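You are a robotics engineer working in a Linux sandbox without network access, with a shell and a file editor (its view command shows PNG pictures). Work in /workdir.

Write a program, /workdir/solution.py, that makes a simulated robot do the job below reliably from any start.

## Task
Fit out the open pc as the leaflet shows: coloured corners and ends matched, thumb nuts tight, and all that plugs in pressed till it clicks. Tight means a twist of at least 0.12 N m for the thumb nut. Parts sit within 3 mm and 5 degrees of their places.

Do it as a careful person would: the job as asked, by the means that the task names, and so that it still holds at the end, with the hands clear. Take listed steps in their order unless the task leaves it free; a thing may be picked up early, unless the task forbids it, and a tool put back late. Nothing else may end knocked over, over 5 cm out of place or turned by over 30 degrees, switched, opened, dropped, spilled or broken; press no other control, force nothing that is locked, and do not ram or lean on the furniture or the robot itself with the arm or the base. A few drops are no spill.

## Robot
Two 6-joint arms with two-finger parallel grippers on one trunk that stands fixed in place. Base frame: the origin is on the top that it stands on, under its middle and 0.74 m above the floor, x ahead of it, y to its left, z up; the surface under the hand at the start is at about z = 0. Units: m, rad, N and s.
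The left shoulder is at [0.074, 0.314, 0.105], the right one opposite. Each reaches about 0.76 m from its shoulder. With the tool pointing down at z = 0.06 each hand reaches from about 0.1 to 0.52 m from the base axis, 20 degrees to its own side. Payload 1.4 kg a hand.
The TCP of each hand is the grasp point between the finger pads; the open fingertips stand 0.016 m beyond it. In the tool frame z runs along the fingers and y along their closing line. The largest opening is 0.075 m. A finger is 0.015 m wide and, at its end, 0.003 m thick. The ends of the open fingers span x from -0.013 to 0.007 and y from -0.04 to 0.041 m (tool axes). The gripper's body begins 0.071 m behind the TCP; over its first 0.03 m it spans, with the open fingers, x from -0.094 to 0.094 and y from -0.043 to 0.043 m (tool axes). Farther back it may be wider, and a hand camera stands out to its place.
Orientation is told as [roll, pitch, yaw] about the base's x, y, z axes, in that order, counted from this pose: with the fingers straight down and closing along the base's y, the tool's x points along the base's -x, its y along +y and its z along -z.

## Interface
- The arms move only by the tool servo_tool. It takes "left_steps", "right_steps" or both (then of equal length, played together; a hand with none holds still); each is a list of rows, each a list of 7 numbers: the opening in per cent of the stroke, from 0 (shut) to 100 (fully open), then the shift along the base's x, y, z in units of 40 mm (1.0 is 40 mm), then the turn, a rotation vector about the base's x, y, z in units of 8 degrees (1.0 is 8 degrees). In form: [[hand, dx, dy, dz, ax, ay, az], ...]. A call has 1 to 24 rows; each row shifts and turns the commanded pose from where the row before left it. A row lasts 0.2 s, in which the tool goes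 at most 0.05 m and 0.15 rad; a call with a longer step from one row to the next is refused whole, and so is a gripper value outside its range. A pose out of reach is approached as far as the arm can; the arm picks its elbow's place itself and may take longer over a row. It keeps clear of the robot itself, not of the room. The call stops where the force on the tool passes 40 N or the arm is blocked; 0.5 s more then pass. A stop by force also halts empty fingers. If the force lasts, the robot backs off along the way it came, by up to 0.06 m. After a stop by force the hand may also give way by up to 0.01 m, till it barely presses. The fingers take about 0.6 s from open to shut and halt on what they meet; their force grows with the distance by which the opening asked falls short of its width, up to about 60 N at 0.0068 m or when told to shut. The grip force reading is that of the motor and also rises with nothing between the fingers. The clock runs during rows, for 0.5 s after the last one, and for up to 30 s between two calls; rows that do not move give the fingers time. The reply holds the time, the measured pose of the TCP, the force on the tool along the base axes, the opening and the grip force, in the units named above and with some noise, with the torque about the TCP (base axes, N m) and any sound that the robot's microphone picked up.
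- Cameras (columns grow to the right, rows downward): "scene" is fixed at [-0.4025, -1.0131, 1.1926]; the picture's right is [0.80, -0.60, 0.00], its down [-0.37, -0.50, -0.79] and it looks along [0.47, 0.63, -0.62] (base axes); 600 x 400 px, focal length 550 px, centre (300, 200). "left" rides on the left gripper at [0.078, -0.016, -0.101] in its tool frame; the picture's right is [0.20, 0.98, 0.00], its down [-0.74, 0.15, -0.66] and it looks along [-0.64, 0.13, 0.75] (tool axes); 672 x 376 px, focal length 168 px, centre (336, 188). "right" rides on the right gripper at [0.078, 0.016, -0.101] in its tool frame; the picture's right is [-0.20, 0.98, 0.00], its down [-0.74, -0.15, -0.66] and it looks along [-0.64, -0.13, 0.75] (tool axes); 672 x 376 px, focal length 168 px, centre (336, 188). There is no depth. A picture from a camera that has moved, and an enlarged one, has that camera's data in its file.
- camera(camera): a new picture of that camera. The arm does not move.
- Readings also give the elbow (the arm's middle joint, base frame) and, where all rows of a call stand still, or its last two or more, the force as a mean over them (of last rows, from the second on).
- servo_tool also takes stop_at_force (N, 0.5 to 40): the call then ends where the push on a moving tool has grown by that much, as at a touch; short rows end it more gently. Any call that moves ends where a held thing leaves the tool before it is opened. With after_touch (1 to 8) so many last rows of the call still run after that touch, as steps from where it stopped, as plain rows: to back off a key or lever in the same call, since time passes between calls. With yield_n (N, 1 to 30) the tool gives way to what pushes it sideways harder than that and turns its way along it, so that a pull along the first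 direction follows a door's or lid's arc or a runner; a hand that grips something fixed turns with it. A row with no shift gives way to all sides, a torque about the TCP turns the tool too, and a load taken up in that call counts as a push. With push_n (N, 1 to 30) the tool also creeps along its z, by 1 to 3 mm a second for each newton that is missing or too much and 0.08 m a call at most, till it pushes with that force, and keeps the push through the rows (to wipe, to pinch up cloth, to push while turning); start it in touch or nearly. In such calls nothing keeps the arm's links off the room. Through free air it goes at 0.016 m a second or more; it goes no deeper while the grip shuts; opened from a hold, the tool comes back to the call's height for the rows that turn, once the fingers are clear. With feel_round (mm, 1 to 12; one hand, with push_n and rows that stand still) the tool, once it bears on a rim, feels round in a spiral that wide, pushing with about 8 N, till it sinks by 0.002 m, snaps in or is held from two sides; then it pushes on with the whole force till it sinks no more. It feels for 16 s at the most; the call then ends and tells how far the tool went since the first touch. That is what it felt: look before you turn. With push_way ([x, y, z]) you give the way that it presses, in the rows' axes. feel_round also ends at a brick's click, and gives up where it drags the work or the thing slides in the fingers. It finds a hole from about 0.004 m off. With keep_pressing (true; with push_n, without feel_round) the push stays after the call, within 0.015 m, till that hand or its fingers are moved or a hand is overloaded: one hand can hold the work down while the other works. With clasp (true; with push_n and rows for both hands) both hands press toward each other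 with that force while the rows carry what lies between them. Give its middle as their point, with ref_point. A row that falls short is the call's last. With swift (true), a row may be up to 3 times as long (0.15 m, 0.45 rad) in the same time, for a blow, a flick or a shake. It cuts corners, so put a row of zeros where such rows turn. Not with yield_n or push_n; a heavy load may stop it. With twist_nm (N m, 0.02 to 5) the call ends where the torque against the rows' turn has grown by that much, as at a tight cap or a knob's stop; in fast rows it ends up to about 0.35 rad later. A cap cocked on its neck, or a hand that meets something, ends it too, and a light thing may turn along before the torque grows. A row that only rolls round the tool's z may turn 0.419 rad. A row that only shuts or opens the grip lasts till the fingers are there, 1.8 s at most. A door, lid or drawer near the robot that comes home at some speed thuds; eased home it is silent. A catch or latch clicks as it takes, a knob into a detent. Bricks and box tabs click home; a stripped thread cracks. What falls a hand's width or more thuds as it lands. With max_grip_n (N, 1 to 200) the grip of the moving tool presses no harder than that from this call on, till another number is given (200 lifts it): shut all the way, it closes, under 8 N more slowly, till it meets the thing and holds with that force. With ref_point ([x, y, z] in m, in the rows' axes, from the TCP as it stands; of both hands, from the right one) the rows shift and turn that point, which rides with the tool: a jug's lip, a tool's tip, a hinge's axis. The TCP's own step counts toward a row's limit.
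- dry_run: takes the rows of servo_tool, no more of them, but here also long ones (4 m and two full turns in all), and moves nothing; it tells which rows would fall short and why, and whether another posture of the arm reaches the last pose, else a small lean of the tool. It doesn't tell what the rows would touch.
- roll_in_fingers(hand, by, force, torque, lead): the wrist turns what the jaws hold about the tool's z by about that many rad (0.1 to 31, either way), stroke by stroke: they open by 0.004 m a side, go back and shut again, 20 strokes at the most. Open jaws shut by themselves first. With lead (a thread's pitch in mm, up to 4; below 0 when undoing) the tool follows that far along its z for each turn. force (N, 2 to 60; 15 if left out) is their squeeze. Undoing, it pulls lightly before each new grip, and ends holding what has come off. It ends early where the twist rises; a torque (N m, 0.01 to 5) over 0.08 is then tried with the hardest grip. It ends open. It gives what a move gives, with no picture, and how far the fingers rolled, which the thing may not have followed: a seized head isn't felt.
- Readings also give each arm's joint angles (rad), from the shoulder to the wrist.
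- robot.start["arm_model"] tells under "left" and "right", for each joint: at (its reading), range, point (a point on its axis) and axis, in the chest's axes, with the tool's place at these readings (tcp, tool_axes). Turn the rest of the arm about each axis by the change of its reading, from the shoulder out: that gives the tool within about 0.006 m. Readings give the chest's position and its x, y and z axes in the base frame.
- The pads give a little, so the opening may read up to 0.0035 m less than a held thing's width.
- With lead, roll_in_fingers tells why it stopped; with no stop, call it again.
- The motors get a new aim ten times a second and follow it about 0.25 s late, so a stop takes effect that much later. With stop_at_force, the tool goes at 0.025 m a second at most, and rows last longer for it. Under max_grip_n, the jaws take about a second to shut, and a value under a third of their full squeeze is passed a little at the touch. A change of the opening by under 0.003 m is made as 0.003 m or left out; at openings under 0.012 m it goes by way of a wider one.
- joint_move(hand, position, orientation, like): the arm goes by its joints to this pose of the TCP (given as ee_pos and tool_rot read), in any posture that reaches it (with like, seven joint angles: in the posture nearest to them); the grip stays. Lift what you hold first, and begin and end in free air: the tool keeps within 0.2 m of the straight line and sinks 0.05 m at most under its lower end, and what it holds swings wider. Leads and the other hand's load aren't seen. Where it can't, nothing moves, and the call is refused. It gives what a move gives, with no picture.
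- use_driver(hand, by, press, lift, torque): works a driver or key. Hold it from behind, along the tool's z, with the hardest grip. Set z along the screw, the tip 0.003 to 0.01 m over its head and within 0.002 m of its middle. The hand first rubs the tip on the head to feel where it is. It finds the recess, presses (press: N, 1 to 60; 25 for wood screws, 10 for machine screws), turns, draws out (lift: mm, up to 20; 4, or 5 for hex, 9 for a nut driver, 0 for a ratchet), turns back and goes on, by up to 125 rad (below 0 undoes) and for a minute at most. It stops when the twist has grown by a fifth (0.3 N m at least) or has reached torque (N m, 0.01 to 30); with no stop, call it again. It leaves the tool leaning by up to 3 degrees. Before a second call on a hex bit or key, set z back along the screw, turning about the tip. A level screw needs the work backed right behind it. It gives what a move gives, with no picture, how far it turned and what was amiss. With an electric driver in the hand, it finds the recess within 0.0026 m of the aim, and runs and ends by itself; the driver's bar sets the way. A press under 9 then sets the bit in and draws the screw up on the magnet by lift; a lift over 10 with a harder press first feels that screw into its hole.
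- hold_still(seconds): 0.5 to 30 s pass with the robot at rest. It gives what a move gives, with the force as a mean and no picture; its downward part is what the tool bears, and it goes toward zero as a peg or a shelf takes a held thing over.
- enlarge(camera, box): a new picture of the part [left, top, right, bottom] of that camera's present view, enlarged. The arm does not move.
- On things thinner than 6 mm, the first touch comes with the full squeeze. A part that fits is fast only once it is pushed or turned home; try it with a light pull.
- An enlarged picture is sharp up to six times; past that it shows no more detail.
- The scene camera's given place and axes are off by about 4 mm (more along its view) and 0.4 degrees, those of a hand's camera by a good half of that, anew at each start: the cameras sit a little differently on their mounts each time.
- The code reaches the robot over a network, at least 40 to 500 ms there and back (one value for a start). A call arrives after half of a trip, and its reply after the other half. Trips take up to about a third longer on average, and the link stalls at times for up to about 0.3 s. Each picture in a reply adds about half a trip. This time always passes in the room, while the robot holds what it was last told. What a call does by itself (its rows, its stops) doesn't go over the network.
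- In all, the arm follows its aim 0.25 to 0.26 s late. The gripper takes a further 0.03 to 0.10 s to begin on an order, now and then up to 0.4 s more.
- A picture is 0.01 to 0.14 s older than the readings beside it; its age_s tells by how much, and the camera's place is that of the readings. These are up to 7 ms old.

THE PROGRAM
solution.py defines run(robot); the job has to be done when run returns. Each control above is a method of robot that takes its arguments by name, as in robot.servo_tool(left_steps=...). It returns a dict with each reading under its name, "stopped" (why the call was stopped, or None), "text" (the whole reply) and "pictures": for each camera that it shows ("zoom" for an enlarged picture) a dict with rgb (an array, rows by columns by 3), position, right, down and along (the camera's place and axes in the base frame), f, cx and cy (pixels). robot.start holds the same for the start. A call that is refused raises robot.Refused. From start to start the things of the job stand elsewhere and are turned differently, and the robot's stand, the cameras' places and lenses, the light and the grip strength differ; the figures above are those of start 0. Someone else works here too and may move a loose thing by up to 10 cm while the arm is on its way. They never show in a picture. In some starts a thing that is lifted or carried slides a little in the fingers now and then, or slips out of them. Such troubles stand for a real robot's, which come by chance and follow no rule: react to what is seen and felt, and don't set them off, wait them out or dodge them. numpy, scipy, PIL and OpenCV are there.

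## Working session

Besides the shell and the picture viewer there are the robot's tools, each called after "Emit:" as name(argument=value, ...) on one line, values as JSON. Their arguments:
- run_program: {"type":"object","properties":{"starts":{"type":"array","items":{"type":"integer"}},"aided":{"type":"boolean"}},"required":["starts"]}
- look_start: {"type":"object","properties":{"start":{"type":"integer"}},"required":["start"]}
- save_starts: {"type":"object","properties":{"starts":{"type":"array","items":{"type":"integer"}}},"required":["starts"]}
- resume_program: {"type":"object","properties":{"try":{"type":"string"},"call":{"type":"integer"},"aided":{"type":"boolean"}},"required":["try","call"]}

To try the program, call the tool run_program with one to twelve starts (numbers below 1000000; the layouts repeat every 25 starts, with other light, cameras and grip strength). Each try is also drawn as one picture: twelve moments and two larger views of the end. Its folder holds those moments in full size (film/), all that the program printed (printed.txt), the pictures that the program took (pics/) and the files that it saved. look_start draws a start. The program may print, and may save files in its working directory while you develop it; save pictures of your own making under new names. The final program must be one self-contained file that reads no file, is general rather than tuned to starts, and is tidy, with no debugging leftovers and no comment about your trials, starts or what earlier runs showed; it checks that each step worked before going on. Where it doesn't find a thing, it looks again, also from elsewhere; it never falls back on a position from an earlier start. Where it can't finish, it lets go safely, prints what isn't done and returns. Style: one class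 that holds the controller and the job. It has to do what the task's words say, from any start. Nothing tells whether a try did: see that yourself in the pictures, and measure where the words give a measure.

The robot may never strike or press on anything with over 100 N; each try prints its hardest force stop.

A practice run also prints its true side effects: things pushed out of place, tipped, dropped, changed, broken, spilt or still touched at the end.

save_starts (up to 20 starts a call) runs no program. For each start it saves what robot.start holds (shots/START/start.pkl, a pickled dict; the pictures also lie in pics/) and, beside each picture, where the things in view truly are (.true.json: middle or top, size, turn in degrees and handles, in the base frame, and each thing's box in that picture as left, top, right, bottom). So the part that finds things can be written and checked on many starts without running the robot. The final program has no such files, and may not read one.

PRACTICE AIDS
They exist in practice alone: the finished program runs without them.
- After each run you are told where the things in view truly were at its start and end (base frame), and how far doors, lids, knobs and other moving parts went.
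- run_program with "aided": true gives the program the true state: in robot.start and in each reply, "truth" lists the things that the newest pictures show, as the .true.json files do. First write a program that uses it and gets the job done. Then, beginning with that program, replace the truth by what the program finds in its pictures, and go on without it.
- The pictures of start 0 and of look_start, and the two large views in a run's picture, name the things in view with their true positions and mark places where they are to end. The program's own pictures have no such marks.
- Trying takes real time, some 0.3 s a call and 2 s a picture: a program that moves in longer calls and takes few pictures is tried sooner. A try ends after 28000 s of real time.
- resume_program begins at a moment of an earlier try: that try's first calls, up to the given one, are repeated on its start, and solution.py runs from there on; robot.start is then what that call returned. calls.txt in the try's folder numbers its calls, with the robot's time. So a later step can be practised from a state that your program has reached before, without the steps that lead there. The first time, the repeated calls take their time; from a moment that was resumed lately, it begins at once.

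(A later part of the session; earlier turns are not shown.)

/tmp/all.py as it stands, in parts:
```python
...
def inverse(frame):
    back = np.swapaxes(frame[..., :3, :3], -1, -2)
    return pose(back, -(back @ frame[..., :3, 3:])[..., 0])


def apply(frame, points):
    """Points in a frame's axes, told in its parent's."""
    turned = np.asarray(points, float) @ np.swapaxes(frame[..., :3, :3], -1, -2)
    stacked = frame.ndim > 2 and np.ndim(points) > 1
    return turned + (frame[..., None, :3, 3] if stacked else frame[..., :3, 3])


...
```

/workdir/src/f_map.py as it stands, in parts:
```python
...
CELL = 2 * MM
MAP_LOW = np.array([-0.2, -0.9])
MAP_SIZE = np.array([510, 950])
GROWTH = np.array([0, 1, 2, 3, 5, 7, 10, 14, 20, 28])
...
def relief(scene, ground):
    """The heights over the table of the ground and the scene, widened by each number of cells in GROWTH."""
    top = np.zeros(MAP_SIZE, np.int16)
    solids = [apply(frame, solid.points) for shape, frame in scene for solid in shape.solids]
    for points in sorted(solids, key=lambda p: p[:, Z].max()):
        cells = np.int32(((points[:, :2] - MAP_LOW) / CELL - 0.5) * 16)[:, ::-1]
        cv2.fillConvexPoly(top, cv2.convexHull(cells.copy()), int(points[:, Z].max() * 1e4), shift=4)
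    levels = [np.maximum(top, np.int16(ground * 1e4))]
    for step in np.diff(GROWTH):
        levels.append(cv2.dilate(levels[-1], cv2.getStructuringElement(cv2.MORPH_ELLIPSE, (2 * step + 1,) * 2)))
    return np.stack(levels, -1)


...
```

```bash
cd /workdir && cat src/l_look.py src/m_hand.py
```

```text
    # ------------------------------------------------------------ looking closely

    def look_over(self, arm, shape, frame, spare):
        return self.look_at(arm, apply(frame, shape.bulk[0].points), spare)

    def post_witness(self, arm, shape, frame):
        """Brings the other hand to where its camera sees a shape from the side; gives a list of the hands that see it."""
        other, links = self.other(arm), self.links(arm, arm.joints)
        points = apply(frame, shape.skin[::len(shape.skin) // 20 + 1])
        middle = points.mean(0)
        joints = self.viewpoints(other, np.tile(middle, (6000, 1)), (0.18, 0.55), 0.35 if middle[Z] < 0.1 else -0.2)[:400]
        sights = (self.links(other, joints).tool @ other.mount)[:, :3, 3] - middle
        lines = points + np.geomspace(0.008, 0.16, 8)[:, None, None, None] * unit(sights)[:, None]
        free = (room_over(self.levels, lines) >= 0) & (room_along(*links.points[2:4], lines) > 0.04)
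        free &= room_beside(hand_solids(arm.side, round(arm.width, 3)), apply(inverse(links.tool), lines)) > 0
        parallax = length(np.cross(unit(sights), unit((links.tool @ arm.mount)[:3, 3] - middle)))
        worth = free.all(0).mean(1) * parallax * (0.7 + np.abs(unit(sights) @ links.tool[:3, Y]))
        options = joints[np.argsort(-worth / np.maximum(length(sights), 0.28))[:60]]
        for goal in options[self.room(other, options, other.opening, None, arm) > 0.04][:4] if len(options) else []:
            waypoints = self.route(other, goal)
            if waypoints:
                self.glide(other, waypoints, rest=3)
                return [arm, other]
        trace('NO WITNESS', len(joints))  #dbg
        return [arm]

    def inspect(self, arm, part):
        """Tells from close by where a resting part is; gives how far that is from where it was thought to be."""
        kind, before = part.kind, part.pose
        view, = self.prepare([self.look_over(arm, part.shape, part.pose, 0.02)], [part])
        others = self.scene([part])
        merit = lambda seen: seen.found * math.sqrt(max(seen.look, 0))
        rest = lambda frame: bedded(kind, frame, view.pose[:3, 3])
        best = max((weigh([view], kind, rest(frame), others) for frame in [before] + mistakable(kind, before)), key=merit)
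        if merit(best) < 0.3:
            near = lambda points: length(points - apply(before, part.shape.middle)) < 0.04
            best = max(best, detect([view], kind, near, others, self.random) or best, key=merit)
        trace('inspect', kind.name, 'found %.2f look %.2f' % (best.found, best.look), steps(before, best.pose), 'at', best.pose[:3, 3] / MM)  #dbg
        shot([view], part.shape, best.pose, others, 'inspect')  #dbg
        if merit(best) < 0.12:
            self.lose(part, "is not where it was")
        part.pose = aligned(kind, rest(best.pose), before)
        return length(apply(part.pose, part.shape.skin) - apply(before, part.shape.skin)).max()

    def lose(self, part, why):
        part.last, part.pose, part.seat = apply(part.pose, part.shape.middle), None, None
        raise Trouble(f"the {part.kind.name} {why}")

    def feel_load(self, arm):
        """Checks that the part is still between the fingers; gives its pose."""
        load = arm.load
        load.part.pose = self.tool(arm) @ load.pose
        if arm.width < max(load.width - 5.5 * MM, 2.5 * MM) and arm.width < 0.6 * load.width:
            arm.load = None
            load.part.kind = tumbled(load.part.kind)
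            self.lose(load.part, "slipped out of the fingers")
        return load.part.pose

    def fit_load(self, arm, views, others):
        """Tells from these views, its own hand's first, how a part sits in the fingers."""
        load, tool = arm.load, views[0].tool
        spread = about(pose(position=-PAD) @ load.pose, doubt([1, 3, 1], [2, 0.8, 2])) / (1 if len(views) > 1 else 6)
        seen = home_in(views, load.part.shape, tool @ load.pose, spread, others, self.random, 0.9, 4)
        trace('load', load.part.kind.name, 'views %d found %.2f width %.1f' % (len(views), seen.found, arm.width / MM), steps(pose(position=PAD), aligned(load.part.kind, inverse(tool) @ seen.pose, load.pose) @ inverse(load.pose) @ pose(position=PAD)))  #dbg
        shot(views, load.part.shape, seen.pose, others, 'load')  #dbg
        if seen.found > 0.2:
            load.pose = aligned(load.part.kind, inverse(tool) @ seen.pose, load.pose)

    def check_load(self, arm, witness=False):
        """Looks how the part sits in the fingers, in free air."""
        shape, frame = arm.load.part.shape, self.feel_load(arm)
        hands = self.post_witness(arm, shape, frame) if witness else [arm]
        views = [self.look_over(arm, shape, self.feel_load(arm), 0.015)]
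        for other in hands[1:]:
            fingers, tool = fingers_shape(round(arm.width, 4)), views[0].tool
            side = self.look_at(other, np.r_[apply(frame, shape.skin), apply(tool, fingers.skin)], 0.01)
            holder = side.own.pop(1)
            if register(side, fingers, tool, apply(tool, PAD), [(shape, frame)], self.random) > 0.2:
                side.own.append(holder)
                views.append(side)
        self.fit_load(arm, views, [])

    def base_of(self, kind):
        return next((t for t in self.things if t.kind and t.kind.name == kind.base), self.pc)

    def seat_views(self, hands, part, frame):
        """Pictures of a part and its seat from these hands, each laid onto what the part is fitted to."""
        base, views = self.base_of(part.kind), []
        points = np.r_[apply(part.pose, part.shape.skin), apply(frame, np.c_[0.05 * np.array(SIGNS), np.zeros(4)])]
        for hand in hands:
            view = self.look_at(hand, points, 0.008)
            others = self.scene([base, part]) + [(part.shape, part.pose)]
            found = register(view, base.shape, base.pose, frame[:3, 3], others, self.random)
            shot([view], base.shape, base.pose, others, 'base')  #dbg
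            if found > 0.2:
                views.append(view)
            elif not views:
                raise Trouble(f"the seat of the {part.kind.name} could not be made out")
        return views

    def sight_seat(self, hands, frame):
        """Looks at the held part over its seat; gives the seat's pose as the first hand's readings have it."""
        arm = hands[0]
        self.feel_load(arm)
        views = self.seat_views(hands, arm.load.part, frame)
        self.fit_load(arm, views, self.scene())
        return self.links(arm, views[0].joints).tool @ inverse(views[0].tool) @ frame

    def check_seated(self, hands, part, frame, clicked=False):
        """Looks at a part that was let go in its seat; tells by how much it stands too high."""
        views = self.seat_views(hands, part, frame)
        others, shape = self.scene([part]), part.shape
        seen = home_in(views, shape, part.pose, about(pose(position=-shape.middle), doubt(1.5, 1.5)), others, self.random, 0.4, 4)
        part.pose = aligned(part.kind, seen.pose, frame)
        off = gap(frame, part.pose)
        trace('seated', part.kind.name, 'views %d found %.2f' % (len(views), seen.found), steps(frame, part.pose))  #dbg
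        shot(views, shape, part.pose, others, 'seated')  #dbg
        if seen.found < 0.15 and not clicked:
            part.kind = tumbled(part.kind)
            self.lose(part, "is not to be seen in its seat")
        if not clicked and (length(off[3:5]) > 3.5 * MM or length(off[:2]) > part.kind.slant):
            part.kind, part.seat = tumbled(part.kind), None
            raise Trouble(f"the {part.kind.name} sits askew")
        return off[5]

    # ------------------------------------------------------------ handling the parts

    def close_on(self, arm, part, width):
        """Shuts the fingers and checks that the part is between them."""
        opening = arm.opening
        self.grip(arm, 0)
        self.grip(arm, 0)
        trace('closed width %.1f for %.1f' % (arm.width / MM, width / MM), level=1 if abs(arm.width - width + MM) > MM else 2)  #dbg
        if not -4.5 * MM < arm.width - width < 2.5 * MM:
            self.grip(arm, opening)
            raise Trouble(f"the fingers missed the {part.kind.name}")

    def grasp(self, arm, part, grip):
        self.close_on(arm, part, grip.width)
        arm.load = Record(part=part, pose=inverse(grip.pose), width=grip.width)

    def release(self, arm):
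        load, arm.load = arm.load, None
        load.part.pose = self.tool(arm) @ load.pose
        self.grip(arm, load.width + 2 * SLACK)

    def take(self, arm, part, grip):
        """Picks a part up, unless a close look shows it to lie otherwise."""
        self.chart()
        self.park(self.other(arm))
        self.grip(arm, grip.width + 2 * SLACK)
        across = (part.pose @ grip.pose)[:3, Y]
        way = unit(UP - across * across[Z])
        self.go_near(arm, shifted(part.pose @ grip.pose, HOVER * way))
        if self.inspect(arm, part) > 5 * MM:
            return
        self.steer(arm, shifted(part.pose @ grip.pose, 0.75 * HOVER * way), 1.5 * MM)
        if self.creep(arm, part.pose @ grip.pose, 8 * MM) > 3 * MM:
            raise Trouble(f"the fingers met something over the {part.kind.name}")
        self.grasp(arm, part, grip)
        self.withdraw(arm, HOVER * UP, 3)
        self.check_load(arm)

    def set_down(self, arm, frame):
        """Stands the held part on the table."""
        self.park(self.other(arm))
        self.go_near(arm, shifted(frame @ inverse(arm.load.pose), 0.5 * HOVER * UP))
        self.check_load(arm)
        if self.creep(arm, shifted(frame @ inverse(arm.load.pose), -4 * MM * UP), 5 * MM) > 9 * MM:
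            raise Trouble(f"something lies where the {arm.load.part.kind.name} was to be set down")
        self.relax(arm)
        self.release(arm)
        self.withdraw(arm, HOVER * UP)

    def hand_over(self, giver, joints, grip):
        """Passes the held part to the other hand."""
        taker, part = self.other(giver), giver.load.part
        self.chart()
        self.park(taker)
        self.grip(taker, grip.width + 2 * SLACK)
        self.go_near(giver, self.links(giver, joints).tool)
        before = giver.load.pose
        self.check_load(giver, witness=True)
        if length(apply(giver.load.pose @ grip.pose, PAD) - apply(before @ grip.pose, PAD)) > 6 * MM:
            return
        frame = self.feel_load(giver)
        self.go_near(taker, frame @ grip.pose @ BACK)
        for back in (0.6, 0):
            self.feel_load(giver)
            view = self.look_over(taker, part.shape, frame, 0.02)
            spread = about(pose(position=-part.shape.middle), doubt(0.6, 3 if back else 1.5))
            seen = home_in([view], part.shape, frame, spread, [], self.random, 0.3)
            trace('offer found %.2f' % seen.found, steps(frame, seen.pose))  #dbg
            shot([view], part.shape, seen.pose, [], 'offer')  #dbg
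            frame = seen.pose if seen.found > 0.2 else frame
            if self.creep(taker, frame @ grip.pose @ pose(position=[0, 0, -back * HOVER]), 8 * MM) > 3 * MM:
                raise Trouble(f"the {taker.name} hand could not get at the {part.kind.name}")
        self.grasp(taker, part, grip)
        self.release(giver)
        self.withdraw(giver, -HOVER * self.tool(giver)[:3, Z])
        self.park(giver)
        self.check_load(taker)

    def insert(self, arm, seat):
        """Brings the held part over its seat and presses it home, unless a look shows that its grip won't do."""
        load, part, kind = arm.load, arm.load.part, arm.load.part.kind
        self.chart()
        self.park(self.other(arm))
        frames = self.seat_poses(kind, seat)
        costs = lambda: self.rate_seats(arm, kind, frames, as_grips([(inverse(load.pose), load.width)]))
        seen = frame = frames[costs().argmin()]
        over = lambda height: shifted(seen, height * UP) @ inverse(load.pose)
        height = lambda: apply(inverse(seen) @ self.tool(arm) @ load.pose, part.shape.foot)[:, Z].max()
        self.go_near(arm, over(kind.entry + 0.012))
        hands = self.post_witness(arm, part.shape, shifted(frame, kind.entry * UP))
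        seen = self.sight_seat(hands, frame)
        if np.isinf(costs().min()):
            return
        self.steer(arm, over(kind.entry + 0.007), 1.5 * MM)
        seen = self.sight_seat(hands, frame)
        for aside in PECKS:
            seen = shifted(seen, frame[:3, :2] @ aside)
            self.creep(arm, over(kind.entry + 0.003), 4 * MM)
            self.steer(arm, over(kind.entry + 0.003), 0.5 * MM, [1, 1, 0.25])
            self.creep(arm, over(-3 * MM), 3 * MM)
            trace('touch', steps(seen, self.tool(arm) @ load.pose), 'height %.1f' % (height() / MM))  #dbg
            seen = self.sight_seat(hands, frame)
            trace('  seen', steps(seen, self.tool(arm) @ load.pose), 'height %.1f' % (height() / MM))  #dbg
            self.relax(arm)
            if height() < 0.7 * kind.entry:
                break
        else:
            raise Trouble(f"the {kind.name} does not go into its seat")
        clicked = any(self.press(arm, kind.force) for _ in range(3 if kind.clicks else 1))
        if kind.clicks and not clicked:
            raise Trouble(f"the {kind.name} does not click")
        self.feel_load(arm)
        self.release(arm)
        part.pose = frame @ inverse(seen) @ part.pose
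        self.withdraw(arm, 0.7 * HOVER * UP, 3)
        if self.check_seated(hands, part, frame, clicked) > kind.proud + 2.2 * MM and not clicked:
            part.kind = tumbled(kind)
            raise Trouble(f"the {kind.name} stands too high")
        part.seat = seat

    def plan_strokes(self, nut):
        """The arm that can turn a nut farthest in one grip, and the tool's poses on that stroke in the nut's axes."""
        self.chart(nut)
        turns = pose(spin(Z, np.arange(0, -360, -10) * DEG), [0, 0, 0.0295])
        best = Record(worth=0)
        for arm, tilt in itertools.product(self.arms, range(0, 41, 8)):
            grips = turns @ pose(spin(Y, -tilt * DEG) @ DOWNWARD) @ pose(position=[0, 0, -TIP])
            free = np.isfinite(self.rate(arm, self.pc.pose @ pose(position=nut.seat) @ grips, np.full(36, 0.022), 0.02))
            order = np.roll(np.arange(36), -free.argmin())
            run = max(np.split(order, np.nonzero(~free[order])[0]), key=len)[1:20]
            best = max(best, Record(worth=(len(run) - 1) * (1 - tilt / 55), arm=arm, grips=grips[run], tilt=tilt), key=lambda r: r.worth)
        if best.worth == 0:
            raise Trouble("no way was found to turn the thumb nut")
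        trace('strokes', best.arm.name, 'tilt', best.tilt, 'run', len(best.grips))  #dbg
        return best.arm, best.grips

    def stroke(self, arm, nut, tools):
        """Grips a nut, turns it through these poses and goes back open; gives the angle and whether the twist stopped it."""
        self.steer(arm, tools[0], 1.2 * MM, [1, 1, 0.6])
        self.close_on(arm, nut, 0.0165)
        start, joints = self.tool(arm), self.solve(arm, tools)
        reply = self.glide(arm, (joints + deflection(arm.side, joints, -3 * UP))[1:], rest=1, twist_nm=TIGHT)
        reached = length(gap(tools, self.tool(arm))[:, :3]).argmin()
        angle = length(gap(start, self.tool(arm))[:3])
        trace('stroke %.0f' % (angle / DEG), 'tq', arm.torque[2] * 1e3, 'F', arm.force, (self.tool(arm) - tools[reached])[:3, 3] / MM, reply['stopped'] or '', level=1.5)  #dbg
        self.relax(arm)
        self.grip(arm, 0.033)
        self.glide(arm, self.solve(arm, shifted(tools[reached::-1], 2 * MM * UP)))
        return angle, "twist" in str(reply["stopped"]) or "torque" in str(reply["stopped"])

    def tighten(self, nut):
        """Screws a nut down on its stud; tells whether it is tight."""
        arm, grips = self.plan_strokes(nut)
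        frame = self.pc.pose @ pose(position=nut.seat)
        self.chart()
        self.park(self.other(arm))
        self.grip(arm, 0.033)
        self.go_near(arm, shifted(frame @ grips[0], 0.7 * HOVER * UP))
        view, = self.seat_views([arm], nut, frame)
        seen = self.links(arm, view.joints).tool @ inverse(view.tool) @ frame
        left = max(gap(frame, nut.pose)[5], 0)
        tools = lambda: shifted(seen, max(left, 0) * UP) @ grips
        if self.creep(arm, tools()[0], 8 * MM) > 4 * MM:
            raise Trouble("the fingers met something over the thumb nut")
        stops = 0
        while stops < 2 and left > -3 * MM:
            angle, stopped = self.stroke(arm, nut, tools())
            left -= PITCH * max(angle, 0.5) / (2 * math.pi)
            stops = stops + 1 if stopped else 0
        trace('tightened: left %.1f stops %d' % (left / MM, stops))  #dbg
        self.withdraw(arm, 0.7 * HOVER * UP)
        self.anchor(arm)
        nut.pose = shifted(frame, max(left, 0) * UP)
        hands = self.post_witness(arm, nut.shape, frame)
        return self.check_seated(hands, nut, frame) < 1.8 * MM and stops == 2
```

```bash
cd /workdir && cat src/n_job.py exp/dev.py exp/full.py exp/p1.py mk.sh
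```

```text
    # ------------------------------------------------------------ the steps of the leaflet

    def recover(self):
        """Eases both hands off whatever they touch and takes them clear."""
        self.chart()
        for arm in sorted(self.arms, key=lambda arm: bool(arm.load)):
            try:
                self.relax(arm)
                tool, other = self.tool(arm), self.other(arm)
                room = lambda tools: self.room(arm, self.solve(arm, tools), arm.width, arm.load, other)
                if room(tool[None])[0] < 0.02:
                    ways = HOVER * np.array([UP, -tool[:3, Z]])
                    self.withdraw(arm, ways[(room(shifted(tool, ways / 3)) + room(shifted(tool, ways))).argmax()])
                self.anchor(arm)
                if not arm.load:
                    self.park(arm)
            except Trouble as trouble:
                print(f"While clearing the hands, {trouble}.")

    def persist(self, step, *arguments):
        """Repeats a step till it tells that it is done, and clears the hands after each setback."""
        self.setbacks = []
        for _ in range(30):
            try:
                if step(*arguments):
                    return
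            except (Trouble, self.robot.Refused) as trouble:
                print(f"Trying again: {trouble}.")
                save(self, 'trouble')  #dbg
                self.recover()
                self.setbacks.append(self.attempt)
                if len(self.setbacks) > SETBACKS:
                    raise Trouble(trouble) from None
        raise Trouble("it does not get on")

    def advance(self, kind, seat):
        """Does the next thing that brings a part of this kind into this seat; tells whether it is home."""
        parts = [thing for thing in self.things if thing.kind and thing.kind.name == kind.name]
        for part in parts:
            if part.seat is not None and np.array_equal(part.seat, seat):
                return not kind.proud or self.tighten(part)
            if part.pose is None and (part.last is not None or all(p.pose is None or p.seat is not None for p in parts)):
                self.look_for(part)
        held = [arm.load.part for arm in self.arms if arm.load and self.feel_load(arm) is not None]
        loose = [part for part in parts if part.seat is None and part.pose is not None]
        blocking = [part for part in loose if length(part.pose[:2, 3] - apply(self.pc.pose, seat)[:2]) < 0.015]
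        if not loose:
            raise Trouble(f"no {kind.name} was found")
        part, plan = min(((part, self.plan(part, seat)) for part in held or blocking or loose), key=lambda pair: pair[1].cost)
        if plan.cost == np.inf:
            if not held:
                self.look_around(apply(part.pose, part.shape.middle), 0.1, 3, [part])
            raise Trouble(f"no way was found to fit the {kind.name}")
        if held:
            plan.then()
        else:
            self.take(plan.hold.arm, part, plan.hold.grip)
        return False

    def let_go(self):
        """Puts what is held down on the table, gently, and takes both hands away."""
        for arm in self.arms:
            try:
                if arm.load:
                    self.chart()
                    load = arm.load
                    turns = np.array([spin(Z, yaw * DEG) @ spin(Y, tilt * DEG) @ DOWNWARD @ load.pose[:3, :3]
                                      for yaw in range(0, 360, 45) for tilt in (-30, 0, 30)])
                    points = apply(pose(turns), load.part.shape.skin)
                    middles = np.c_[points.mean(1)[:, :2], points[..., Z].min(1)]
                    spots = self.free_spots(load.part.kind, 6)[::12, None, :3, 3]
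                    frames = pose(turns, spots - middles).reshape(-1, 4, 4)
                    grips = as_grips([(inverse(load.pose), load.width)])
                    self.set_down(arm, frames[self.rate_picks(arm, load.part.kind, frames, grips).argmin()])
            except (Trouble, self.robot.Refused, ValueError) as trouble:
                print(f"While letting go, {trouble}.")
        self.recover()

    def get_ready(self):
        """Finds the PC, learns the arms' errors on it and takes stock of the table."""
        views = [view for arm in self.arms for view in self.sweep(arm, (0.6, -0.1, -0.8))]
        self.find_pc(views)
        self.calibrate()
        self.take_stock(views)
        return True

    def work(self):
        """Does the job in the leaflet's order."""
        steps = [(kind, seat) for kind in self.kinds for seat in kind.seats]
        try:
            self.wake()
            self.persist(self.get_ready)
            while steps:
                self.persist(self.advance, *steps[0])
                steps.pop(0)
            print("The PC is fitted out.")
        except (Trouble, self.robot.Refused) as trouble:
            print(f"Stopped: {trouble}. Not fitted: {', '.join(kind.name for kind, _ in steps)}.")
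        self.let_go()


def run(robot):
    Assembler(robot).work()

# ---- development harness
import pickle as _pk, time as _tm, os as _os, sys as _sys, resource as _rs, glob as _gl, zlib as _zl, traceback as _tb
np.set_printoptions(precision=1, suppress=True, linewidth=200)
class Counter:
    def __init__(s, robot, n=0): s.r=robot; s.n=n; s.start=robot.start; s.Refused=robot.Refused; s.t=0; s.truth={}
    def __getattr__(s, k):
        f=getattr(s.r,k)
        def call(**a):
            s.n+=1; r=f(**a); s.t=r.get('time_s',s.t)
            if r.get('heard') and r['heard']!='snap': print('[%d] HEARD'%s.n,r['heard'])
            if r.get('stopped') and 'twist_nm' not in a: print('[%d] STOPPED'%s.n,r['stopped'])
            if 'truth' in r: s.truth=r['truth']
            return r
        return call
def bare(shapes):
    keep=[(s,s.templates) for s in shapes]
    for s in shapes: s.templates={}
    return keep
def save(a, name):
    if not hasattr(a.robot,'n'): return
    d=dict(a.__dict__); d['robot']=d['levels']=None
    keep=bare(list({id(s):s for s in [a.pc.shape]+[k.shape for k in a.kinds]+[t.shape for t in a.things]}.values()))
    open(f'state_{a.robot.n:04d}_{name}.pkl','wb').write(_zl.compress(_pk.dumps((d, a.robot.n)),1))
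    for s,t in keep: s.templates=t
def restore(robot, path):
    raw=open(sorted(_gl.glob(path if path[0]=='/' else '/workdir/runs/'+path))[-1],'rb').read()
    d,n=_pk.loads(raw if raw[0]==0x80 else _zl.decompress(raw)); a=Assembler.__new__(Assembler); a.__dict__=d; a.robot=Counter(robot,n); CUR[0]=a
    a.kinds=part_kinds(); new={k.name:k for k in a.kinds+holder_kinds()}; a.pc.shape=pc_shape()
    for t in a.things:
        if t.kind: t.kind=tumbled(new[t.kind.name]) if t.kind.leans>1 else new[t.kind.name]; t.shape=t.kind.shape
        t.__dict__.setdefault('last',None); t.__dict__.setdefault('seat',None)
    for arm in a.arms: arm.__dict__.setdefault('trim',np.zeros(6))
    d.setdefault('clicks',0); d['setbacks']=d.get('setbacks') or []; d.setdefault('attempt',None); d.setdefault('clutter',np.where(a.ground>a.fixtures,a.ground,0)[::2,::2])
    a.chart(); return a
def plot(a, name='map.png'):
    im=relief(a.scene(),a.ground)[...,0]/1e4; im=cv2.applyColorMap(np.uint8(np.clip(np.sqrt(im/.1),0,1)*255),cv2.COLORMAP_TURBO)
    y=int((a.pc.pose[1,3]-MAP_LOW[1])/CELL); cv2.imwrite(name,im[90:460,max(0,y-290):y+290][::-1,::-1])
LEVEL=1.5; CUR=[None]; LOG=[None]; KEEP=True
def trace(*a,level=1):
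    if level<=LEVEL: print('[%d]'%(CUR[0].robot.n if CUR[0] and hasattr(CUR[0].robot,'n') else 0),*a)
def steps(a,b): return gap(a,b)*np.repeat([1/DEG,1/MM],3)
def name_of(shape):
    a=CUR[0]
    return 'pc' if shape is a.pc.shape else next((t.kind.name if t.kind else 'leaflet' for t in a.things if t.shape is shape),None)
def shot(views,shape,frame,others,name):
    n=CUR[0].robot.n
    for k,view in enumerate(views):
        im=(255*(view.rgb/255.)**0.7).astype(np.uint8)
        for p in outline(view,[(s,inverse(view.pose)@f) for s,f in [(shape,frame)]+view.own+others],1500,4).pixels: im[int(p[1]),int(p[0])]=(255,0,255)
        im=np.ascontiguousarray(im[::-1,::-1,::-1]); cv2.putText(im,'%d %s %s'%(n,name,view.arm.name),(4,16),0,0.6,(0,255,255),1); cv2.imwrite('v%04d_%s%d.jpg'%(n,name,k),im,[1,80])
    if KEEP:
        vs=[dict(rgb=cv2.imencode('.jpg',v.rgb,[1,95])[1],pose=v.pose,tool=v.tool,joints=v.joints,white=v.white,f=v.f,centre=v.centre,size=v.size,arm=v.arm.name) for v in views]
        arms=[dict(joints=x.joints,play=x.play,width=x.width) for x in CUR[0].arms]
        _pk.dump(dict(n=n,name=name,views=vs,arms=arms,shape=name_of(shape),frame=frame,others=[(name_of(s),f) for s,f in others]),open('views.pk','ab'))
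def job(a, only=None):
    """All steps not yet done; goes on after a failed one."""
    out=[]
    for i,k in enumerate(a.kinds):
        for j,seat in enumerate(k.seats):
            there=[t for t in a.things if t.kind and t.kind.name==k.name and t.seat is not None and np.abs(t.seat-seat).max()<.005]
            if (only and (i,j) not in only and i not in only) or (there and (not k.proud or getattr(there[0],'tight',0))): continue
            n=a.robot.n; print('== %d.%d'%(i,j),k.name)
            try:
                a.persist(a.advance,k,seat); out.append('%d.%d:%d%s'%(i,j,a.robot.n-n,'/%d'%len(a.setbacks) if a.setbacks else ''))
                for t in a.things: t.tight=t.seat is not None
            except Exception as e:
                print('FAILED',k.name,repr(e)); out.append('%d.%d:FAIL'%(i,j))
                if not isinstance(e,Trouble): print(_tb.format_exc()[-900:]); save(a,'crash')
                a.let_go()
                if any(x.load for x in a.arms): break
            save(a,'after_%d_%d'%(i,j))
    a.let_go()
    return 'RESULT '+' '.join(out)+' calls %d time %.0f cpu %.0f MB %d'%(a.robot.n,a.robot.t,_tm.process_time(),_rs.getrusage(0).ru_maxrss>>10)
def quietly(f):
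    old=_sys.stdout; _sys.stdout=open('log.txt','w',1)
    try: r=f()
    except Exception: r=_tb.format_exc()[-900:]; print(r)
    else: print(r)
    _sys.stdout=old; print(r)
def fresh(robot,only=None):
    a=CUR[0]=Assembler(Counter(robot)); a.wake(); a.persist(a.get_ready); plot(a); save(a,'stock')
    print('pc',a.pc.pose[:2,3]*1e3,' '.join('%s %.2f'%(t.kind.name[:4],t.seen.merit if t.seen else 0) for t in a.things if t.kind))
    return job(a,only)
def known(robot):
    import json
    pos=np.array(robot.start['pictures']['scene']['position'])
    table=json.load(open('/workdir/dev/starts.json'))
    L=min(table,key=lambda k:length(np.array(table[k])-pos)); assert length(np.array(table[L])-pos)<2e-4,'unknown start'
    f=sorted(_gl.glob('/workdir/runs/*_start%s/state_*stock.pkl'%L))[-1]
    a=restore(robot,f); a.robot.n=0; a.start_no=int(L)
    keep=[(arm.given_mount,arm.mount) for arm in a.arms]; a.note(robot.start)
    for arm in a.arms: arm.aim=read_pose(robot.start,arm.name); arm.opening=STROKE
    a.wake()
    for arm,(g,m) in zip(a.arms,keep): arm.given_mount,arm.mount=g,m
    return a

def run(robot):
    quietly(lambda: fresh(robot))

def lead_from_force(arm):
    links=chain(arm.side,arm.joints)
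    return (np.cross(links.axes,links.tool[:3,3]-links.points)@arm.force+links.axes@arm.torque)/-STIFFNESS
def probe(robot):
    a=known(robot); rnd=np.random.default_rng(a.start_no); out=[]
    np.set_printoptions(precision=0)
    for trial in range(4):
        arm=a.arms[trial%2]; a.chart(); a.park(a.other(arm)); a.grip(arm,0.0)
        for _ in range(3000):
            r=rnd.uniform(.25,.5); h=rnd.uniform(-1.2,1.2); tilt=rnd.uniform(-.3,.6); roll=rnd.uniform(-2,2); side=rnd.uniform(-.3,.3)
            turn=spin(Z,h); tool=pose(turn@spin(Y,-tilt)@spin(X,side)@spin(Z,roll)@DOWNWARD,shoulder(arm.side)*[1,1,0]+turn@[r,0,0])
            tool=shifted(tool,(0.004-apply(tool,[0,0,TIP])[Z])*UP)
            if room_over(a.levels,apply(tool,[0,0,TIP])[None]+[0,0,.002],20)[0]>.03 and np.isfinite(a.rate(arm,shifted(tool,.003*UP)[None],np.zeros(1),.04))[0]: break
        try:
            a.go_near(arm,shifted(tool,.03*UP)); a.creep(arm,shifted(tool,-.012*UP),.005); a.relax(arm)
            joints=arm.joints; print('trial r %.2f tilt %.0f roll %.0f side %.0f'%(r,tilt/DEG,roll/DEG,side/DEG))
            for force in range(12,60,3):
                goal=joints+deflection(arm.side,joints,-force*UP); before=arm.aim
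                try: reply=a.ease(arm,goal,2,max_grip_n=200)
                except Trouble as t: print('  short',force,t,'leeway %.0f'%(leeway(goal)*1e3)); break
                g=gap(chain(arm.side,arm.joints).tool,chain(arm.side,goal).tool)
                print('  ',force,'F',arm.force,'lead',(goal-arm.joints)*1e3,'est',lead_from_force(arm)*1e3,'cart %.0f rot %.0f'%(length(g[3:])*1e3,length(g[:3])*1e3),(reply['stopped'] or '')[:70])
                if reply['stopped']:
                    g=gap(chain(arm.side,joints).tool,chain(arm.side,goal).tool); out.append('%d %s cart %.0f rot %.0f j %s'%(force,reply['stopped'][28:45],length(g[3:])*1e3,length(g[:3])*1e3,(goal-joints)*1e3)); break
            a.relax(arm); a.withdraw(arm,.05*UP,3)
            print('  free: lead',(unchain(arm.side,arm.aim)-arm.joints)*1e3,'est',lead_from_force(arm)*1e3,'aim-here',(arm.aim-chain(arm.side,arm.joints).tool)[:3,3]*1e3)
            a.anchor(arm); a.send(arm,np.zeros((0,4,4)),3)
            print('  anchored: lead',(unchain(arm.side,arm.aim)-arm.joints)*1e3,'est',lead_from_force(arm)*1e3)
        except (Trouble,robot.Refused) as t: print('trouble',t); a.recover()
    return ' | '.join(out)
def run(robot):
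    quietly(lambda: probe(robot))
#!/bin/sh
cd /workdir; cat src/*.py exp/dev.py $1 > solution.py; python3 -m py_compile solution.py && python3 -m pyflakes solution.py 2>/dev/null | grep -v "imported but" | head
```

```bash
cd /workdir && cat runs/035_start3/log.txt | cut -c1-220 | awk 'NR<=45' ; echo ....; grep -h -E "free:|anchored:|trial|trouble" runs/035_start{3,7,10,16}/log.txt | cut -c1-200; cat dev/cov.py dev/why.py; cat dev/all.py
```

```text
trial r 0.32 tilt 3 roll 26 side -10
   12 F [ 2. -1. 12.] lead [  2.  43.  27. -41.  49.  -8.] est [ -4.  46.  37.  -3.  65. -19.] cart 23 rot 57 
   15 F [ 0.  0. 15.] lead [  2.  53.  34. -51.  63. -10.] est [  1.  57.  40. -33.  64. -12.] cart 29 rot 73 
   18 F [ 0. -0. 18.] lead [  1.  64.  41. -61.  75. -13.] est [  0.  66.  45. -53.  83. -17.] cart 35 rot 87 
   21 F [-0.  0. 21.] lead [  0.  76.  45. -69.  89. -15.] est [  2.  78.  52. -63.  83. -13.] cart 40 rot 103 
   24 F [-1. -0. 23.] lead [  2.  87.  52. -80. 103. -18.] est [ -0.  84.  53. -91.  98. -15.] cart 46 rot 119 
   27 F [-1. -1. 24.] lead [  2.  91.  67. -97. 115. -18.] est [ -2.  89.  56. -94. 114. -20.] cart 51 rot 130 
   30 F [-1. -0. 27.] lead [  -0.  101.   72. -107.  128.  -21.] est [  -1.  101.   63. -105.  120.  -16.] cart 57 rot 144 
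   33 F [ 0. -1. 29.] lead [   0.  111.   69. -111.  140.  -23.] est [ -3. 107.  70. -92. 140. -21.] cart 60 rot 156 
   36 F [-1. -1. 32.] lead [   2.  117.   76. -122.  153.  -24.] est [  -4.  117.   72. -135.  148.  -27.] cart 64 rot 170 
   39 F [-0. -1. 34.] lead [  -1.  129.   81. -131.  166.  -28.] est [  -3.  128.   83. -122.  169.  -29.] cart 70 rot 185 
   42 F [-1. -1. 38.] lead [  -1.  140.   89. -142.  178.  -30.] est [  -2.  139.   87. -157.  171.  -26.] cart 75 rot 199 
[34] STOPPED stopped in row 4 (left hand): the force on the tool passed its limit at 41 N (the readings are from after the stop); the commanded pose is now the measured one
   45 F [0. 1. 2.] lead [   0.  167.  107. -182.  225.  -44.] est [ 3.  9.  8. -0. 10. -2.] cart 91 rot 245 stopped in row 4 (left hand): the force on the tool passed its limit a
  free: lead [  2. -19. -17.  31. -29.  11.] est [ 3.  1.  5. 30. -9.  1.] aim-here [ 1. -6. 11.]
  anchored: lead [-1.  1. -1.  1.  1.  0.] est [ 1.  2.  1. -3.  1. -1.]
trial r 0.31 tilt 4 roll -54 side 7
   12 F [ 1. -1. 11.] lead [ -2.  42.  31. -10.  59.  -6.] est [ 6. 41. 32. -1. 37. -6.] cart 27 rot 86 
   15 F [ 1. -0. 14.] lead [-2. 54. 36. -8. 75. -8.] est [ 2. 52. 41.  4. 65. -8.] cart 34 rot 111 
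   18 F [ 1.  0. 16.] lead [ 0. 65. 42. -9. 92. -9.] est [  1.  59.  46.   2.  75. -13.] cart 40 rot 134 
   21 F [ 0.  1. 19.] lead [ -1.  80.  45.  -6. 104. -12.] est [ -3.  71.  54.  -4. 111. -15.] cart 47 rot 158 
   24 F [ 0.  1. 22.] lead [ -1.  89.  55.  -9. 119. -14.] est [ -3.  83.  64.  -6. 123. -20.] cart 53 rot 179 
   27 F [-0.  1. 24.] lead [ -2.  98.  61. -16. 135. -16.] est [ -4.  89.  65. -28. 138. -17.] cart 59 rot 195 
   30 F [ 1.  2. 27.] lead [ -2. 108.  67. -18. 149. -18.] est [ -5. 101.  78.  -9. 159. -23.] cart 64 rot 217 
   33 F [ 0.  1. 29.] lead [ -4. 113.  71. -15. 161. -19.] est [ -3. 107.  81. -12. 157. -19.] cart 68 rot 233 
   36 F [-1.  2. 30.] lead [ -4. 121.  82. -20. 175. -21.] est [ -9. 112.  81. -37. 186. -25.] cart 75 rot 253 
   39 F [ 1.  2. 34.] lead [ -4. 132.  89. -22. 190. -23.] est [ -7. 127.  96. -15. 194. -29.] cart 81 rot 275 
   42 F [-1.  1. 36.] lead [ -4. 141.  97. -24. 207. -25.] est [ -7. 131.  93. -58. 201. -22.] cart 87 rot 297 
[66] STOPPED stopped in row 5 (right hand): the force on the tool passed its limit at 41 N (the readings are from after the stop); the commanded pose is now the measured one
   45 F [ 0. -0.  3.] lead [ -7. 171. 117. -40. 256. -35.] est [  2.  11.   8. -10.  16.  -4.] cart 105 rot 356 stopped in row 5 (right hand): the force on the tool passed its limit 
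  free: lead [ -2. -17. -30.  24. -25.   1.] est [-1. -4. -1. 19.  8. -7.] aim-here [ 3.  4. 13.]
  anchored: lead [-1. -1. -1. -0.  2. -0.] est [-2.  1.  0. -4.  9.  0.]
trial r 0.47 tilt 4 roll 49 side 8
   12 F [-1.  1. 11.] lead [ 5. 65. 28. -5. 22.  6.] est [ -2.  61.  29. -41.  20.   2.] cart 38 rot 90 
   15 F [ 1. -0. 15.] lead [ 3. 86. 27. -1. 23.  6.] est [ 3. 86. 49.  7. 16. -3.] cart 47 rot 114 
   18 F [-1.  1. 16.] lead [  5. 100.  39.  -7.  31.   9.] est [  2.  92.  45. -52.  20.   6.] cart 57 rot 135 
   21 F [ 0. -1. 21.] lead [  6. 113.  54. -15.  34.   9.] est [ -3. 116.  62. -23.  38.  -2.] cart 67 rot 155 
   24 F [-1. -0. 24.] lead [  5. 125.  70. -24.  37.   9.] est [ -5. 133.  69. -46.  49.   2.] cart 77 rot 174 
   27 F [-1. -0. 25.] lead [  5. 145.  65. -21.  40.  10.] est [ -4. 141.  73. -48.  51.  -4.] cart 84 rot 193 
   30 F [-2.  0. 27.] lead [  5. 156.  82. -31.  43.  10.] est [ -6. 151.  75. -89.  56.   4.] cart 94 rot 211 
   33 F [ 1. -1. 29.] lead [  5. 169.  81. -27.  46.  11.] est [ -1. 164.  90.  -8.  47.   2.] cart 99 rot 226 
[94] STOPPED stopped in row 5 (left hand): the arm was blocked (hand on something outside); the commanded pose is now the measured one
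   36 F [ 1. -0.  1.] lead [  3. 207.  96. -42.  59.  11.] est [ 3.  8.  7. 20. -3. -3.] cart 120 rot 266 stopped in row 5 (left hand): the arm was blocked (hand on something o
  free: lead [ -2.  -4. -28.  22.  -0.  -1.] est [ -1.  -1.  -7. -78.   8.  12.] aim-here [1. 1. 9.]
  anchored: lead [1. 0. 0. 0. 2. 1.] est [  0.  -4.  -4. -28.   1.   1.]
....
trial r 0.32 tilt 3 roll 26 side -10
  free: lead [  2. -19. -17.  31. -29.  11.] est [ 3.  1.  5. 30. -9.  1.] aim-here [ 1. -6. 11.]
  anchored: lead [-1.  1. -1.  1.  1.  0.] est [ 1.  2.  1. -3.  1. -1.]
trial r 0.31 tilt 4 roll -54 side 7
  free: lead [ -2. -17. -30.  24. -25.   1.] est [-1. -4. -1. 19.  8. -7.] aim-here [ 3.  4. 13.]
  anchored: lead [-1. -1. -1. -0.  2. -0.] est [-2.  1.  0. -4.  9.  0.]
trial r 0.47 tilt 4 roll 49 side 8
  free: lead [ -2.  -4. -28.  22.  -0.  -1.] est [ -1.  -1.  -7. -78.   8.  12.] aim-here [1. 1. 9.]
  anchored: lead [1. 0. 0. 0. 2. 1.] est [  0.  -4.  -4. -28.   1.   1.]
trial r 0.37 tilt 23 roll 31 side 8
  free: lead [  1. -24. -23.  -7.  -1.   1.] est [-3. -3. -3. -7. 14. -4.] aim-here [ 9.  4. 16.]
  anchored: lead [ 0. -0.  0.  0.  0. -0.] est [-2. -3. -1.  7. 10.  2.]
trial r 0.26 tilt -16 roll -57 side -9
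  free: lead [  1. -22. -21.  64.   1.  13.] est [ 1.  2.  2.  8. -3. -2.] aim-here [-4.  7. 15.]
  anchored: lead [-0. -1.  0.  1.  0.  0.] est [-1.  2.  1. -7. 10. -5.]
trial r 0.34 tilt -6 roll -58 side -6
  free: lead [  1. -28. -23.  38. -13.   2.] est [ 1. -6. -5. -9. -1.  0.] aim-here [-1.  3. 16.]
  anchored: lead [-0.  1. -1.  2.  2. -0.] est [ 0.  3.  3. -1.  0. -1.]
trial r 0.37 tilt 6 roll -77 side -8
  free: lead [  2. -17. -24.  -9.   3.   3.] est [ 3. -5. -4.  2. -9.  3.] aim-here [ 3. -9. 12.]
  anchored: lead [-1. -0. -0.  0. -1.  0.] est [-0.  2. -0. -8. -0.  0.]
trial r 0.30 tilt 30 roll -52 side 2
  free: lead [  4.  -2. -20. -58. -14.  15.] est [ -2.  -3.  -5. -19.   4.   2.] aim-here [15. 11. 14.]
  anchored: lead [-0.  0. -1.  1.  0. -0.] est [-3. -1. -1. -5.  9. -1.]
trial r 0.46 tilt 0 roll -81 side -1
  free: lead [  0.  -6. -35.  31.  30.   3.] est [  3.  -2.  -6. -43.  -6. -11.] aim-here [-2.  4. 13.]
  anchored: lead [-0.  0. -0.  1. -1. -0.] est [-4. -1.  0.  3. 11. -0.]
trial r 0.40 tilt 32 roll -23 side -4
  free: lead [  1. -20. -22. -39.  -5.  11.] est [-1. -1. -0.  4.  5. -2.] aim-here [ 6. 16. 17.]
  anchored: lead [ 0. -0. -0. -0. -0.  0.] est [  3.   3.   3.  11. -11.   0.]
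trial r 0.35 tilt -13 roll -54 side 15
  free: lead [ -1. -14. -34. 100.  42.   3.] est [-1. -5. -4. -4. 11. -5.] aim-here [-13.  -3.  22.]
  anchored: lead [-0.  0.  0. -0. -2. -0.] est [ 0. -2.  0. 16.  0. -2.]
trial r 0.41 tilt 21 roll 34 side -3
  free: lead [ -2. -22. -18. -23.  12.   0.] est [-2. -7. -6. -7.  5. -1.] aim-here [ 6. 10. 15.]
  anchored: lead [-1. -0. -0. -0.  0. -0.] est [ 0.  0. -1. -5. -2. -2.]
trial r 0.49 tilt 12 roll -21 side -12
  free: lead [ -0.  -8. -21.   1.  -7.   1.] est [  1.  -9. -10. -63.  -3.  -3.] aim-here [ 3. -3.  9.]
  anchored: lead [-1. -0.  2. -0.  0. -2.] est [ 2. -2. -1. -3. -6.  4.]
trial r 0.25 tilt 3 roll -98 side 17
  free: lead [ -1. -10. -20.  35. -44.  -2.] est [  1.  -2.  -0.  20. -11.  -1.] aim-here [-5.  4. 11.]
  anchored: lead [ 1.  0. -0.  1.  1.  0.] est [  3.  -1.  -3. -14. -17.   0.]
trial r 0.39 tilt 18 roll -46 side 17
  free: lead [ -1. -19. -24.  -3.  36.  -9.] est [-1. -3. -2. -3.  1. -0.] aim-here [ 8. -6. 16.]
  anchored: lead [-1. -0. -0. -0. -0. -0.] est [  2.   4.   5.  15. -15.   6.]
trial r 0.31 tilt 24 roll 3 side 8
  free: lead [  2. -12. -27.  -6. -14.  14.] est [ 1.  0.  0.  1. -5.  4.] aim-here [ 2. 10. 12.]
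  anchored: lead [ 1.  1.  0. -0.  1. -0.] est [ -1.   2.   1. -11.  10.  -6.]
exec(open('/workdir/dev/all.py').read())
def stock(L):
    f=[g for r in ('034','033','032') for g in glob.glob('/workdir/runs/%s_start%d/state_*stock.pkl'%(r,L))][0]
    return restore(Dummy(),f)
def simulate(L,verbose=False):
    """plans every part in order, putting each in its seat afterwards"""
    global LEVEL
    a=stock(L); out=[]; LEVEL=1 if verbose else 0
    for k in a.kinds:
        for seat in k.seats:
            loose=[t for t in a.things if t.kind and t.kind.name==k.name and t.seat is None and t.pose is not None]
            if not loose: out.append('%s MISSING'%k.name[:7]); continue
            part,plan=min(((p,a.plan(p,seat)) for p in loose),key=lambda x:x[1].cost)
            m=apply(part.pose,part.shape.middle)*1e3
            if plan.cost>6: out.append('%s(%d,%d) %s'%(k.name[:7],m[0],m[1],'INF' if plan.cost>99 else '%.0f%s'%(plan.cost,plan.then.func.__name__[0])))
            part.pose=a.seat_poses(k,seat)[0]; part.seat=seat
    return out
if __name__=='__main__':
    for L in map(int,sys.argv[1:]):
        t=time.time(); print(L,' | '.join(simulate(L)),'t%.0f'%(time.time()-t),flush=True)
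__name__='x'
exec(open('/workdir/dev/cov.py').read())
def why(a,p):
    out=[]
    for arm in a.arms:
        tools=p.pose@p.kind.grips.pose; w=p.kind.grips.width
        j=a.solve(arm,tools); e=np.minimum(a.reach(arm,j),a.reach(arm,a.solve(arm,shifted(tools,HOVER*UP))))
        ok=(e>0.03)&(tools[:,Z,Z]<-.5)&(np.abs(tools[:,Z,Y])<.75); r=[ok.sum()]
        if ok.any():
            for lv in (relief([],0*a.ground),relief([],a.fixtures),relief(a.scene([p]),a.fixtures),relief(a.scene([p]),a.ground)):
                a.levels=lv; room=a.room(arm,j[ok],w[ok]+2*SLACK); r.append('%d/%.1f'%((room>.5*MM).sum(),room.max()*1e3))
        out.append(' '.join(map(str,r)))
    return ' || '.join(out)
for L in map(int,sys.argv[1:]):
    a=stock(L); LEVEL=0
    for k in a.kinds:
        for p in [t for t in a.things if t.kind and t.kind.name==k.name and t.pose is not None]:
            a.chart(p)
            if not any(np.isfinite(a.rate_picks(arm,k,p.pose[None],k.grips)).any() for arm in a.arms):
                print(L,k.name[:9],np.round(apply(p.pose,p.shape.middle)*1e3),why(a,p),flush=True)
        for p in [t for t in a.things if t.kind and t.kind.name==k.name]: p.pose=None
import glob,sys,pickle,json,os,time
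exec(compile(''.join(open(f).read() for f in sorted(glob.glob('/workdir/src/*.py')))+open('/workdir/exp/dev.py').read(),'/tmp/all.py','exec'))
open('/tmp/all.py','w').write(''.join(open(f).read() for f in sorted(glob.glob('/workdir/src/*.py')))+open('/workdir/exp/dev.py').read())
class Dummy: start=None; Refused=Exception
def load(pattern): return restore(Dummy(),sorted(glob.glob('/workdir/runs/'+pattern))[-1])
def draw(view,scene,most=3000,im=None,gamma=0.7,spacing=3,col=(255,0,255)):
    im=(255*(view.rgb/255.)**gamma).astype(np.uint8) if im is None else im
    for p in outline(view,[(s,inverse(view.pose)@f) for s,f in scene],most,spacing).pixels: im[int(p[1]),int(p[0])]=col
    return im
def grid(ims,cols=3,name='/tmp/b.png',sc=1):
    ims=list(ims)
    while len(ims)%cols: ims.append(0*ims[0])
    im=np.vstack([np.hstack(ims[i:i+cols]) for i in range(0,len(ims),cols)])
    cv2.imwrite(name,(im if sc==1 else cv2.resize(im,None,fx=sc,fy=sc,interpolation=cv2.INTER_AREA))[...,::-1])
def truth(start):
    T=[]
    for f in glob.glob(f'/workdir/shots/{start%25}/pics/*.true.json'):
        T+=[t for t in json.load(open(f))['things'] if not any(u['name']==t['name'] and u['centre']==t['centre'] for u in T)]
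    return T
def check(a,start):
    T=truth(start); out=[]; P=[t for t in a.things if t.kind and t.pose is not None]
    A=[];B=[]
    for t in P:
        c=[u['centre'] for u in T if u['name'].endswith(t.kind.name)]; m=apply(t.pose,t.shape.middle)
        if c and length(np.array(c)-m).min()<.05: A.append(m); B.append(c[length(np.array(c)-m).argmin()])
    A=np.array(A);B=np.array(B); s=least_squares(lambda x:(apply(pose(spin(Z,x[0]),[x[1],x[2],0]),A)-B).ravel(),[0,0,0],loss='soft_l1',f_scale=.003).x; W=pose(spin(Z,s[0]),[s[1],s[2],0])
    for t in a.things:
        if not t.kind: out.append('leaf%s'%np.round((inverse(a.pc.pose)@t.pose)[:2,3]*1e3)); continue
        if t.pose is None: out.append(t.kind.name[:4]+' NONE'); continue
        c=[u['centre'] for u in T if u['name'].endswith(t.kind.name)]; m=apply(W@t.pose,t.shape.middle); e=length(np.array(c)-m).min()*1e3 if c else 999
        if 'holder' in t.kind.name: out.append('%s %d'%(t.kind.name[:4],math.atan2(t.pose[1,0],t.pose[0,0])/DEG)); continue
        if e>7 or t.seen.merit<.15: out.append('%s %.2f %s'%(t.kind.name[:4],t.seen.merit,'%.0f'%e if e<30 else np.round(m*1e3)))
    print(start,' | '.join(out))
def shots(run,lo=0,hi=1e9,name=None):
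    f=open(sorted(glob.glob('/workdir/runs/'+run))[-1]+'/views.pk','rb')
    while True:
        try: d=pickle.load(f)
        except EOFError: return
        if d['n']>hi: return
        if d['n']>=lo and (name is None or d['name']==name): yield d
_ST={}
def unshot(run,d):
    """views, shape name, frame and others of a kept shot"""
    if run not in _ST: _ST[run]=load(run+'/state_*stock.pkl')
    a=CUR[0]=_ST[run]
    for arm,s in zip(a.arms,d['arms']): arm.__dict__.update(s)
    S={'pc':a.pc.shape,'leaflet':leaflet_shape(),**{k.name:k.shape for k in a.kinds+_HK}}
    V=[]
    for v in d['views']:
        v=Record(**v); v.arm=a.arms[v.arm=='right']; v.rgb=cv2.imdecode(v.rgb,1); v.own=a.robot_scene(v.arm,v.tool); V.append(v)
    if len(V)>1: V[1].own[1]=(V[1].own[1][0],V[0].tool)
    return V,[(S[n],f) for n,f in d['others'] if n in S]
_HK=holder_kinds()
```

```bash
cd /workdir && cp -r src src_c6 && cat dev/ed.py && python3 - <<'EOF'
exec(open('/workdir/dev/ed.py').read())
import re
s=open('src/f_map.py').read()
old=s[s.index('    top = np.zeros(MAP_SIZE, np.int16)'):s.index('    for step in np.diff(GROWTH)')]
new='''    top = np.int16(ground * 1e4)
    for shape, frame in scene:
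        for solid in shape.solids:
            points = apply(frame, solid.points)
            cells = (points[:, :2] - MAP_LOW) / CELL
            low, high = np.clip([cells.min(0) - 1, cells.max(0) + 2], 0, MAP_SIZE).astype(int)
            patch = top[low[X]:high[X], low[Y]:high[Y]]
            if patch.size:
                mask = np.zeros(patch.shape, np.uint8)
                cv2.fillConvexPoly(mask, cv2.convexHull(np.int32((cells - low - 0.5) * 16)[:, ::-1].copy()), 1, shift=4)
                heights = np.full(patch.shape, points[:, Z].max())
                x, y = (MAP_LOW[k] + (np.arange(low[k], high[k]) + 0.5) * CELL for k in (X, Y))
                for a, b, c, d in solid.planes @ inverse(frame):
                    if 0.3 < c < 0.999:
                        heights = np.minimum(heights, (CELL / 2 * math.hypot(a, b) - d - a * x[:, None] - b * y) / c)
                np.maximum(patch, np.int16(heights * 1e4) * mask, out=patch)
    levels = [top]
'''
open('src/f_map.py','w').write(s.replace(old,new))
EOF
grep -n "stock\b" dev/cov.py | head -3; time python3 dev/why.py 0 2 3 6 7 8 11 12 2>&1 | tail -40
```

```text
def sub(f,a,b,n=1):
    f='/workdir/src/'+f if '/' not in f else f
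    s=open(f).read(); assert s.count(a)>=1,(f,a); open(f,'w').write(s.replace(a,b) if n==0 else s.replace(a,b,n))
def between(f,a,b,new):
    f='/workdir/src/'+f if '/' not in f else f
    s=open(f).read(); i=s.index(a); j=s.index(b,i+1) if b else len(s); open(f,'w').write(s[:i]+new+s[j:])
2:def stock(L):
3:    f=[g for r in ('034','033','032') for g in glob.glob('/workdir/runs/%s_start%d/state_*stock.pkl'%(r,L))][0]
8:    a=stock(L); out=[]; LEVEL=1 if verbose else 0
0 thumb nut [102.  55.   7.] 134 0/-0.5 0/-0.5 0/-0.5 0/-0.5 || 86 0/-0.3 0/-0.3 0/-0.3 0/-0.3
0 red coole [ 613. -168.    7.] 0 || 8 0/-3.5 0/-3.5 0/-3.6 0/-3.6
2 thumb nut [ 508. -152.    6.] 0 || 52 0/-0.5 0/-0.5 0/-0.5 0/-0.5
2 graphics  [516. 143.  10.] 29 21/19.0 21/19.0 0/-4.6 0/-4.6 || 2 0/-36.8 0/-36.8 0/-70.4 0/-70.4
2 power sup [ 648. -217.   26.] 0 || 0
3 processor [663. 575.  28.] 0 || 0
3 thumb nut [ 194. -275.    5.] 28 0/-4.5 0/-4.5 0/-4.5 0/-4.5 || 150 0/-2.1 0/-2.1 0/-2.1 0/-2.3
3 thumb nut [ 137. -174.    5.] 58 0/-0.5 0/-0.5 0/-0.5 0/-0.5 || 150 0/-0.3 0/-0.3 0/-0.3 0/-0.3
3 power sup [ 614. -149.   25.] 0 || 0
6 thumb nut [197. 100.   6.] 124 0/-0.1 0/-0.1 0/-0.1 0/-0.1 || 66 0/-0.1 0/-0.1 0/-0.1 0/-0.1
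6 small hea [ 612. -238.   10.] 0 || 6 4/13.1 4/13.1 0/-11.9 0/-11.9
7 thumb nut [ 375. -328.    6.] 10 0/-12.5 0/-12.5 0/-12.5 0/-12.5 || 152 0/-1.4 0/-1.4 0/-1.4 0/-1.4
7 small hea [ 636. -307.    9.] 0 || 10 2/0.7 2/0.7 0/-26.4 0/-26.4
8 thumb nut [  71. -108.    8.] 66 8/4.4 0/-1.6 0/-1.6 0/-1.6 || 92 2/3.6 2/3.6 2/3.6 0/0.0
11 thumb nut [663. 105.   5.] 14 0/-6.5 0/-6.5 0/-86.5 0/-86.5 || 0
12 thumb nut [ 440. -169.    6.] 34 0/-2.4 0/-2.4 0/-2.4 0/-2.4 || 66 0/-0.4 0/-0.4 0/-0.4 0/-0.4
real	0m22.011s
user	0m28.143s
sys	0m1.040s
```

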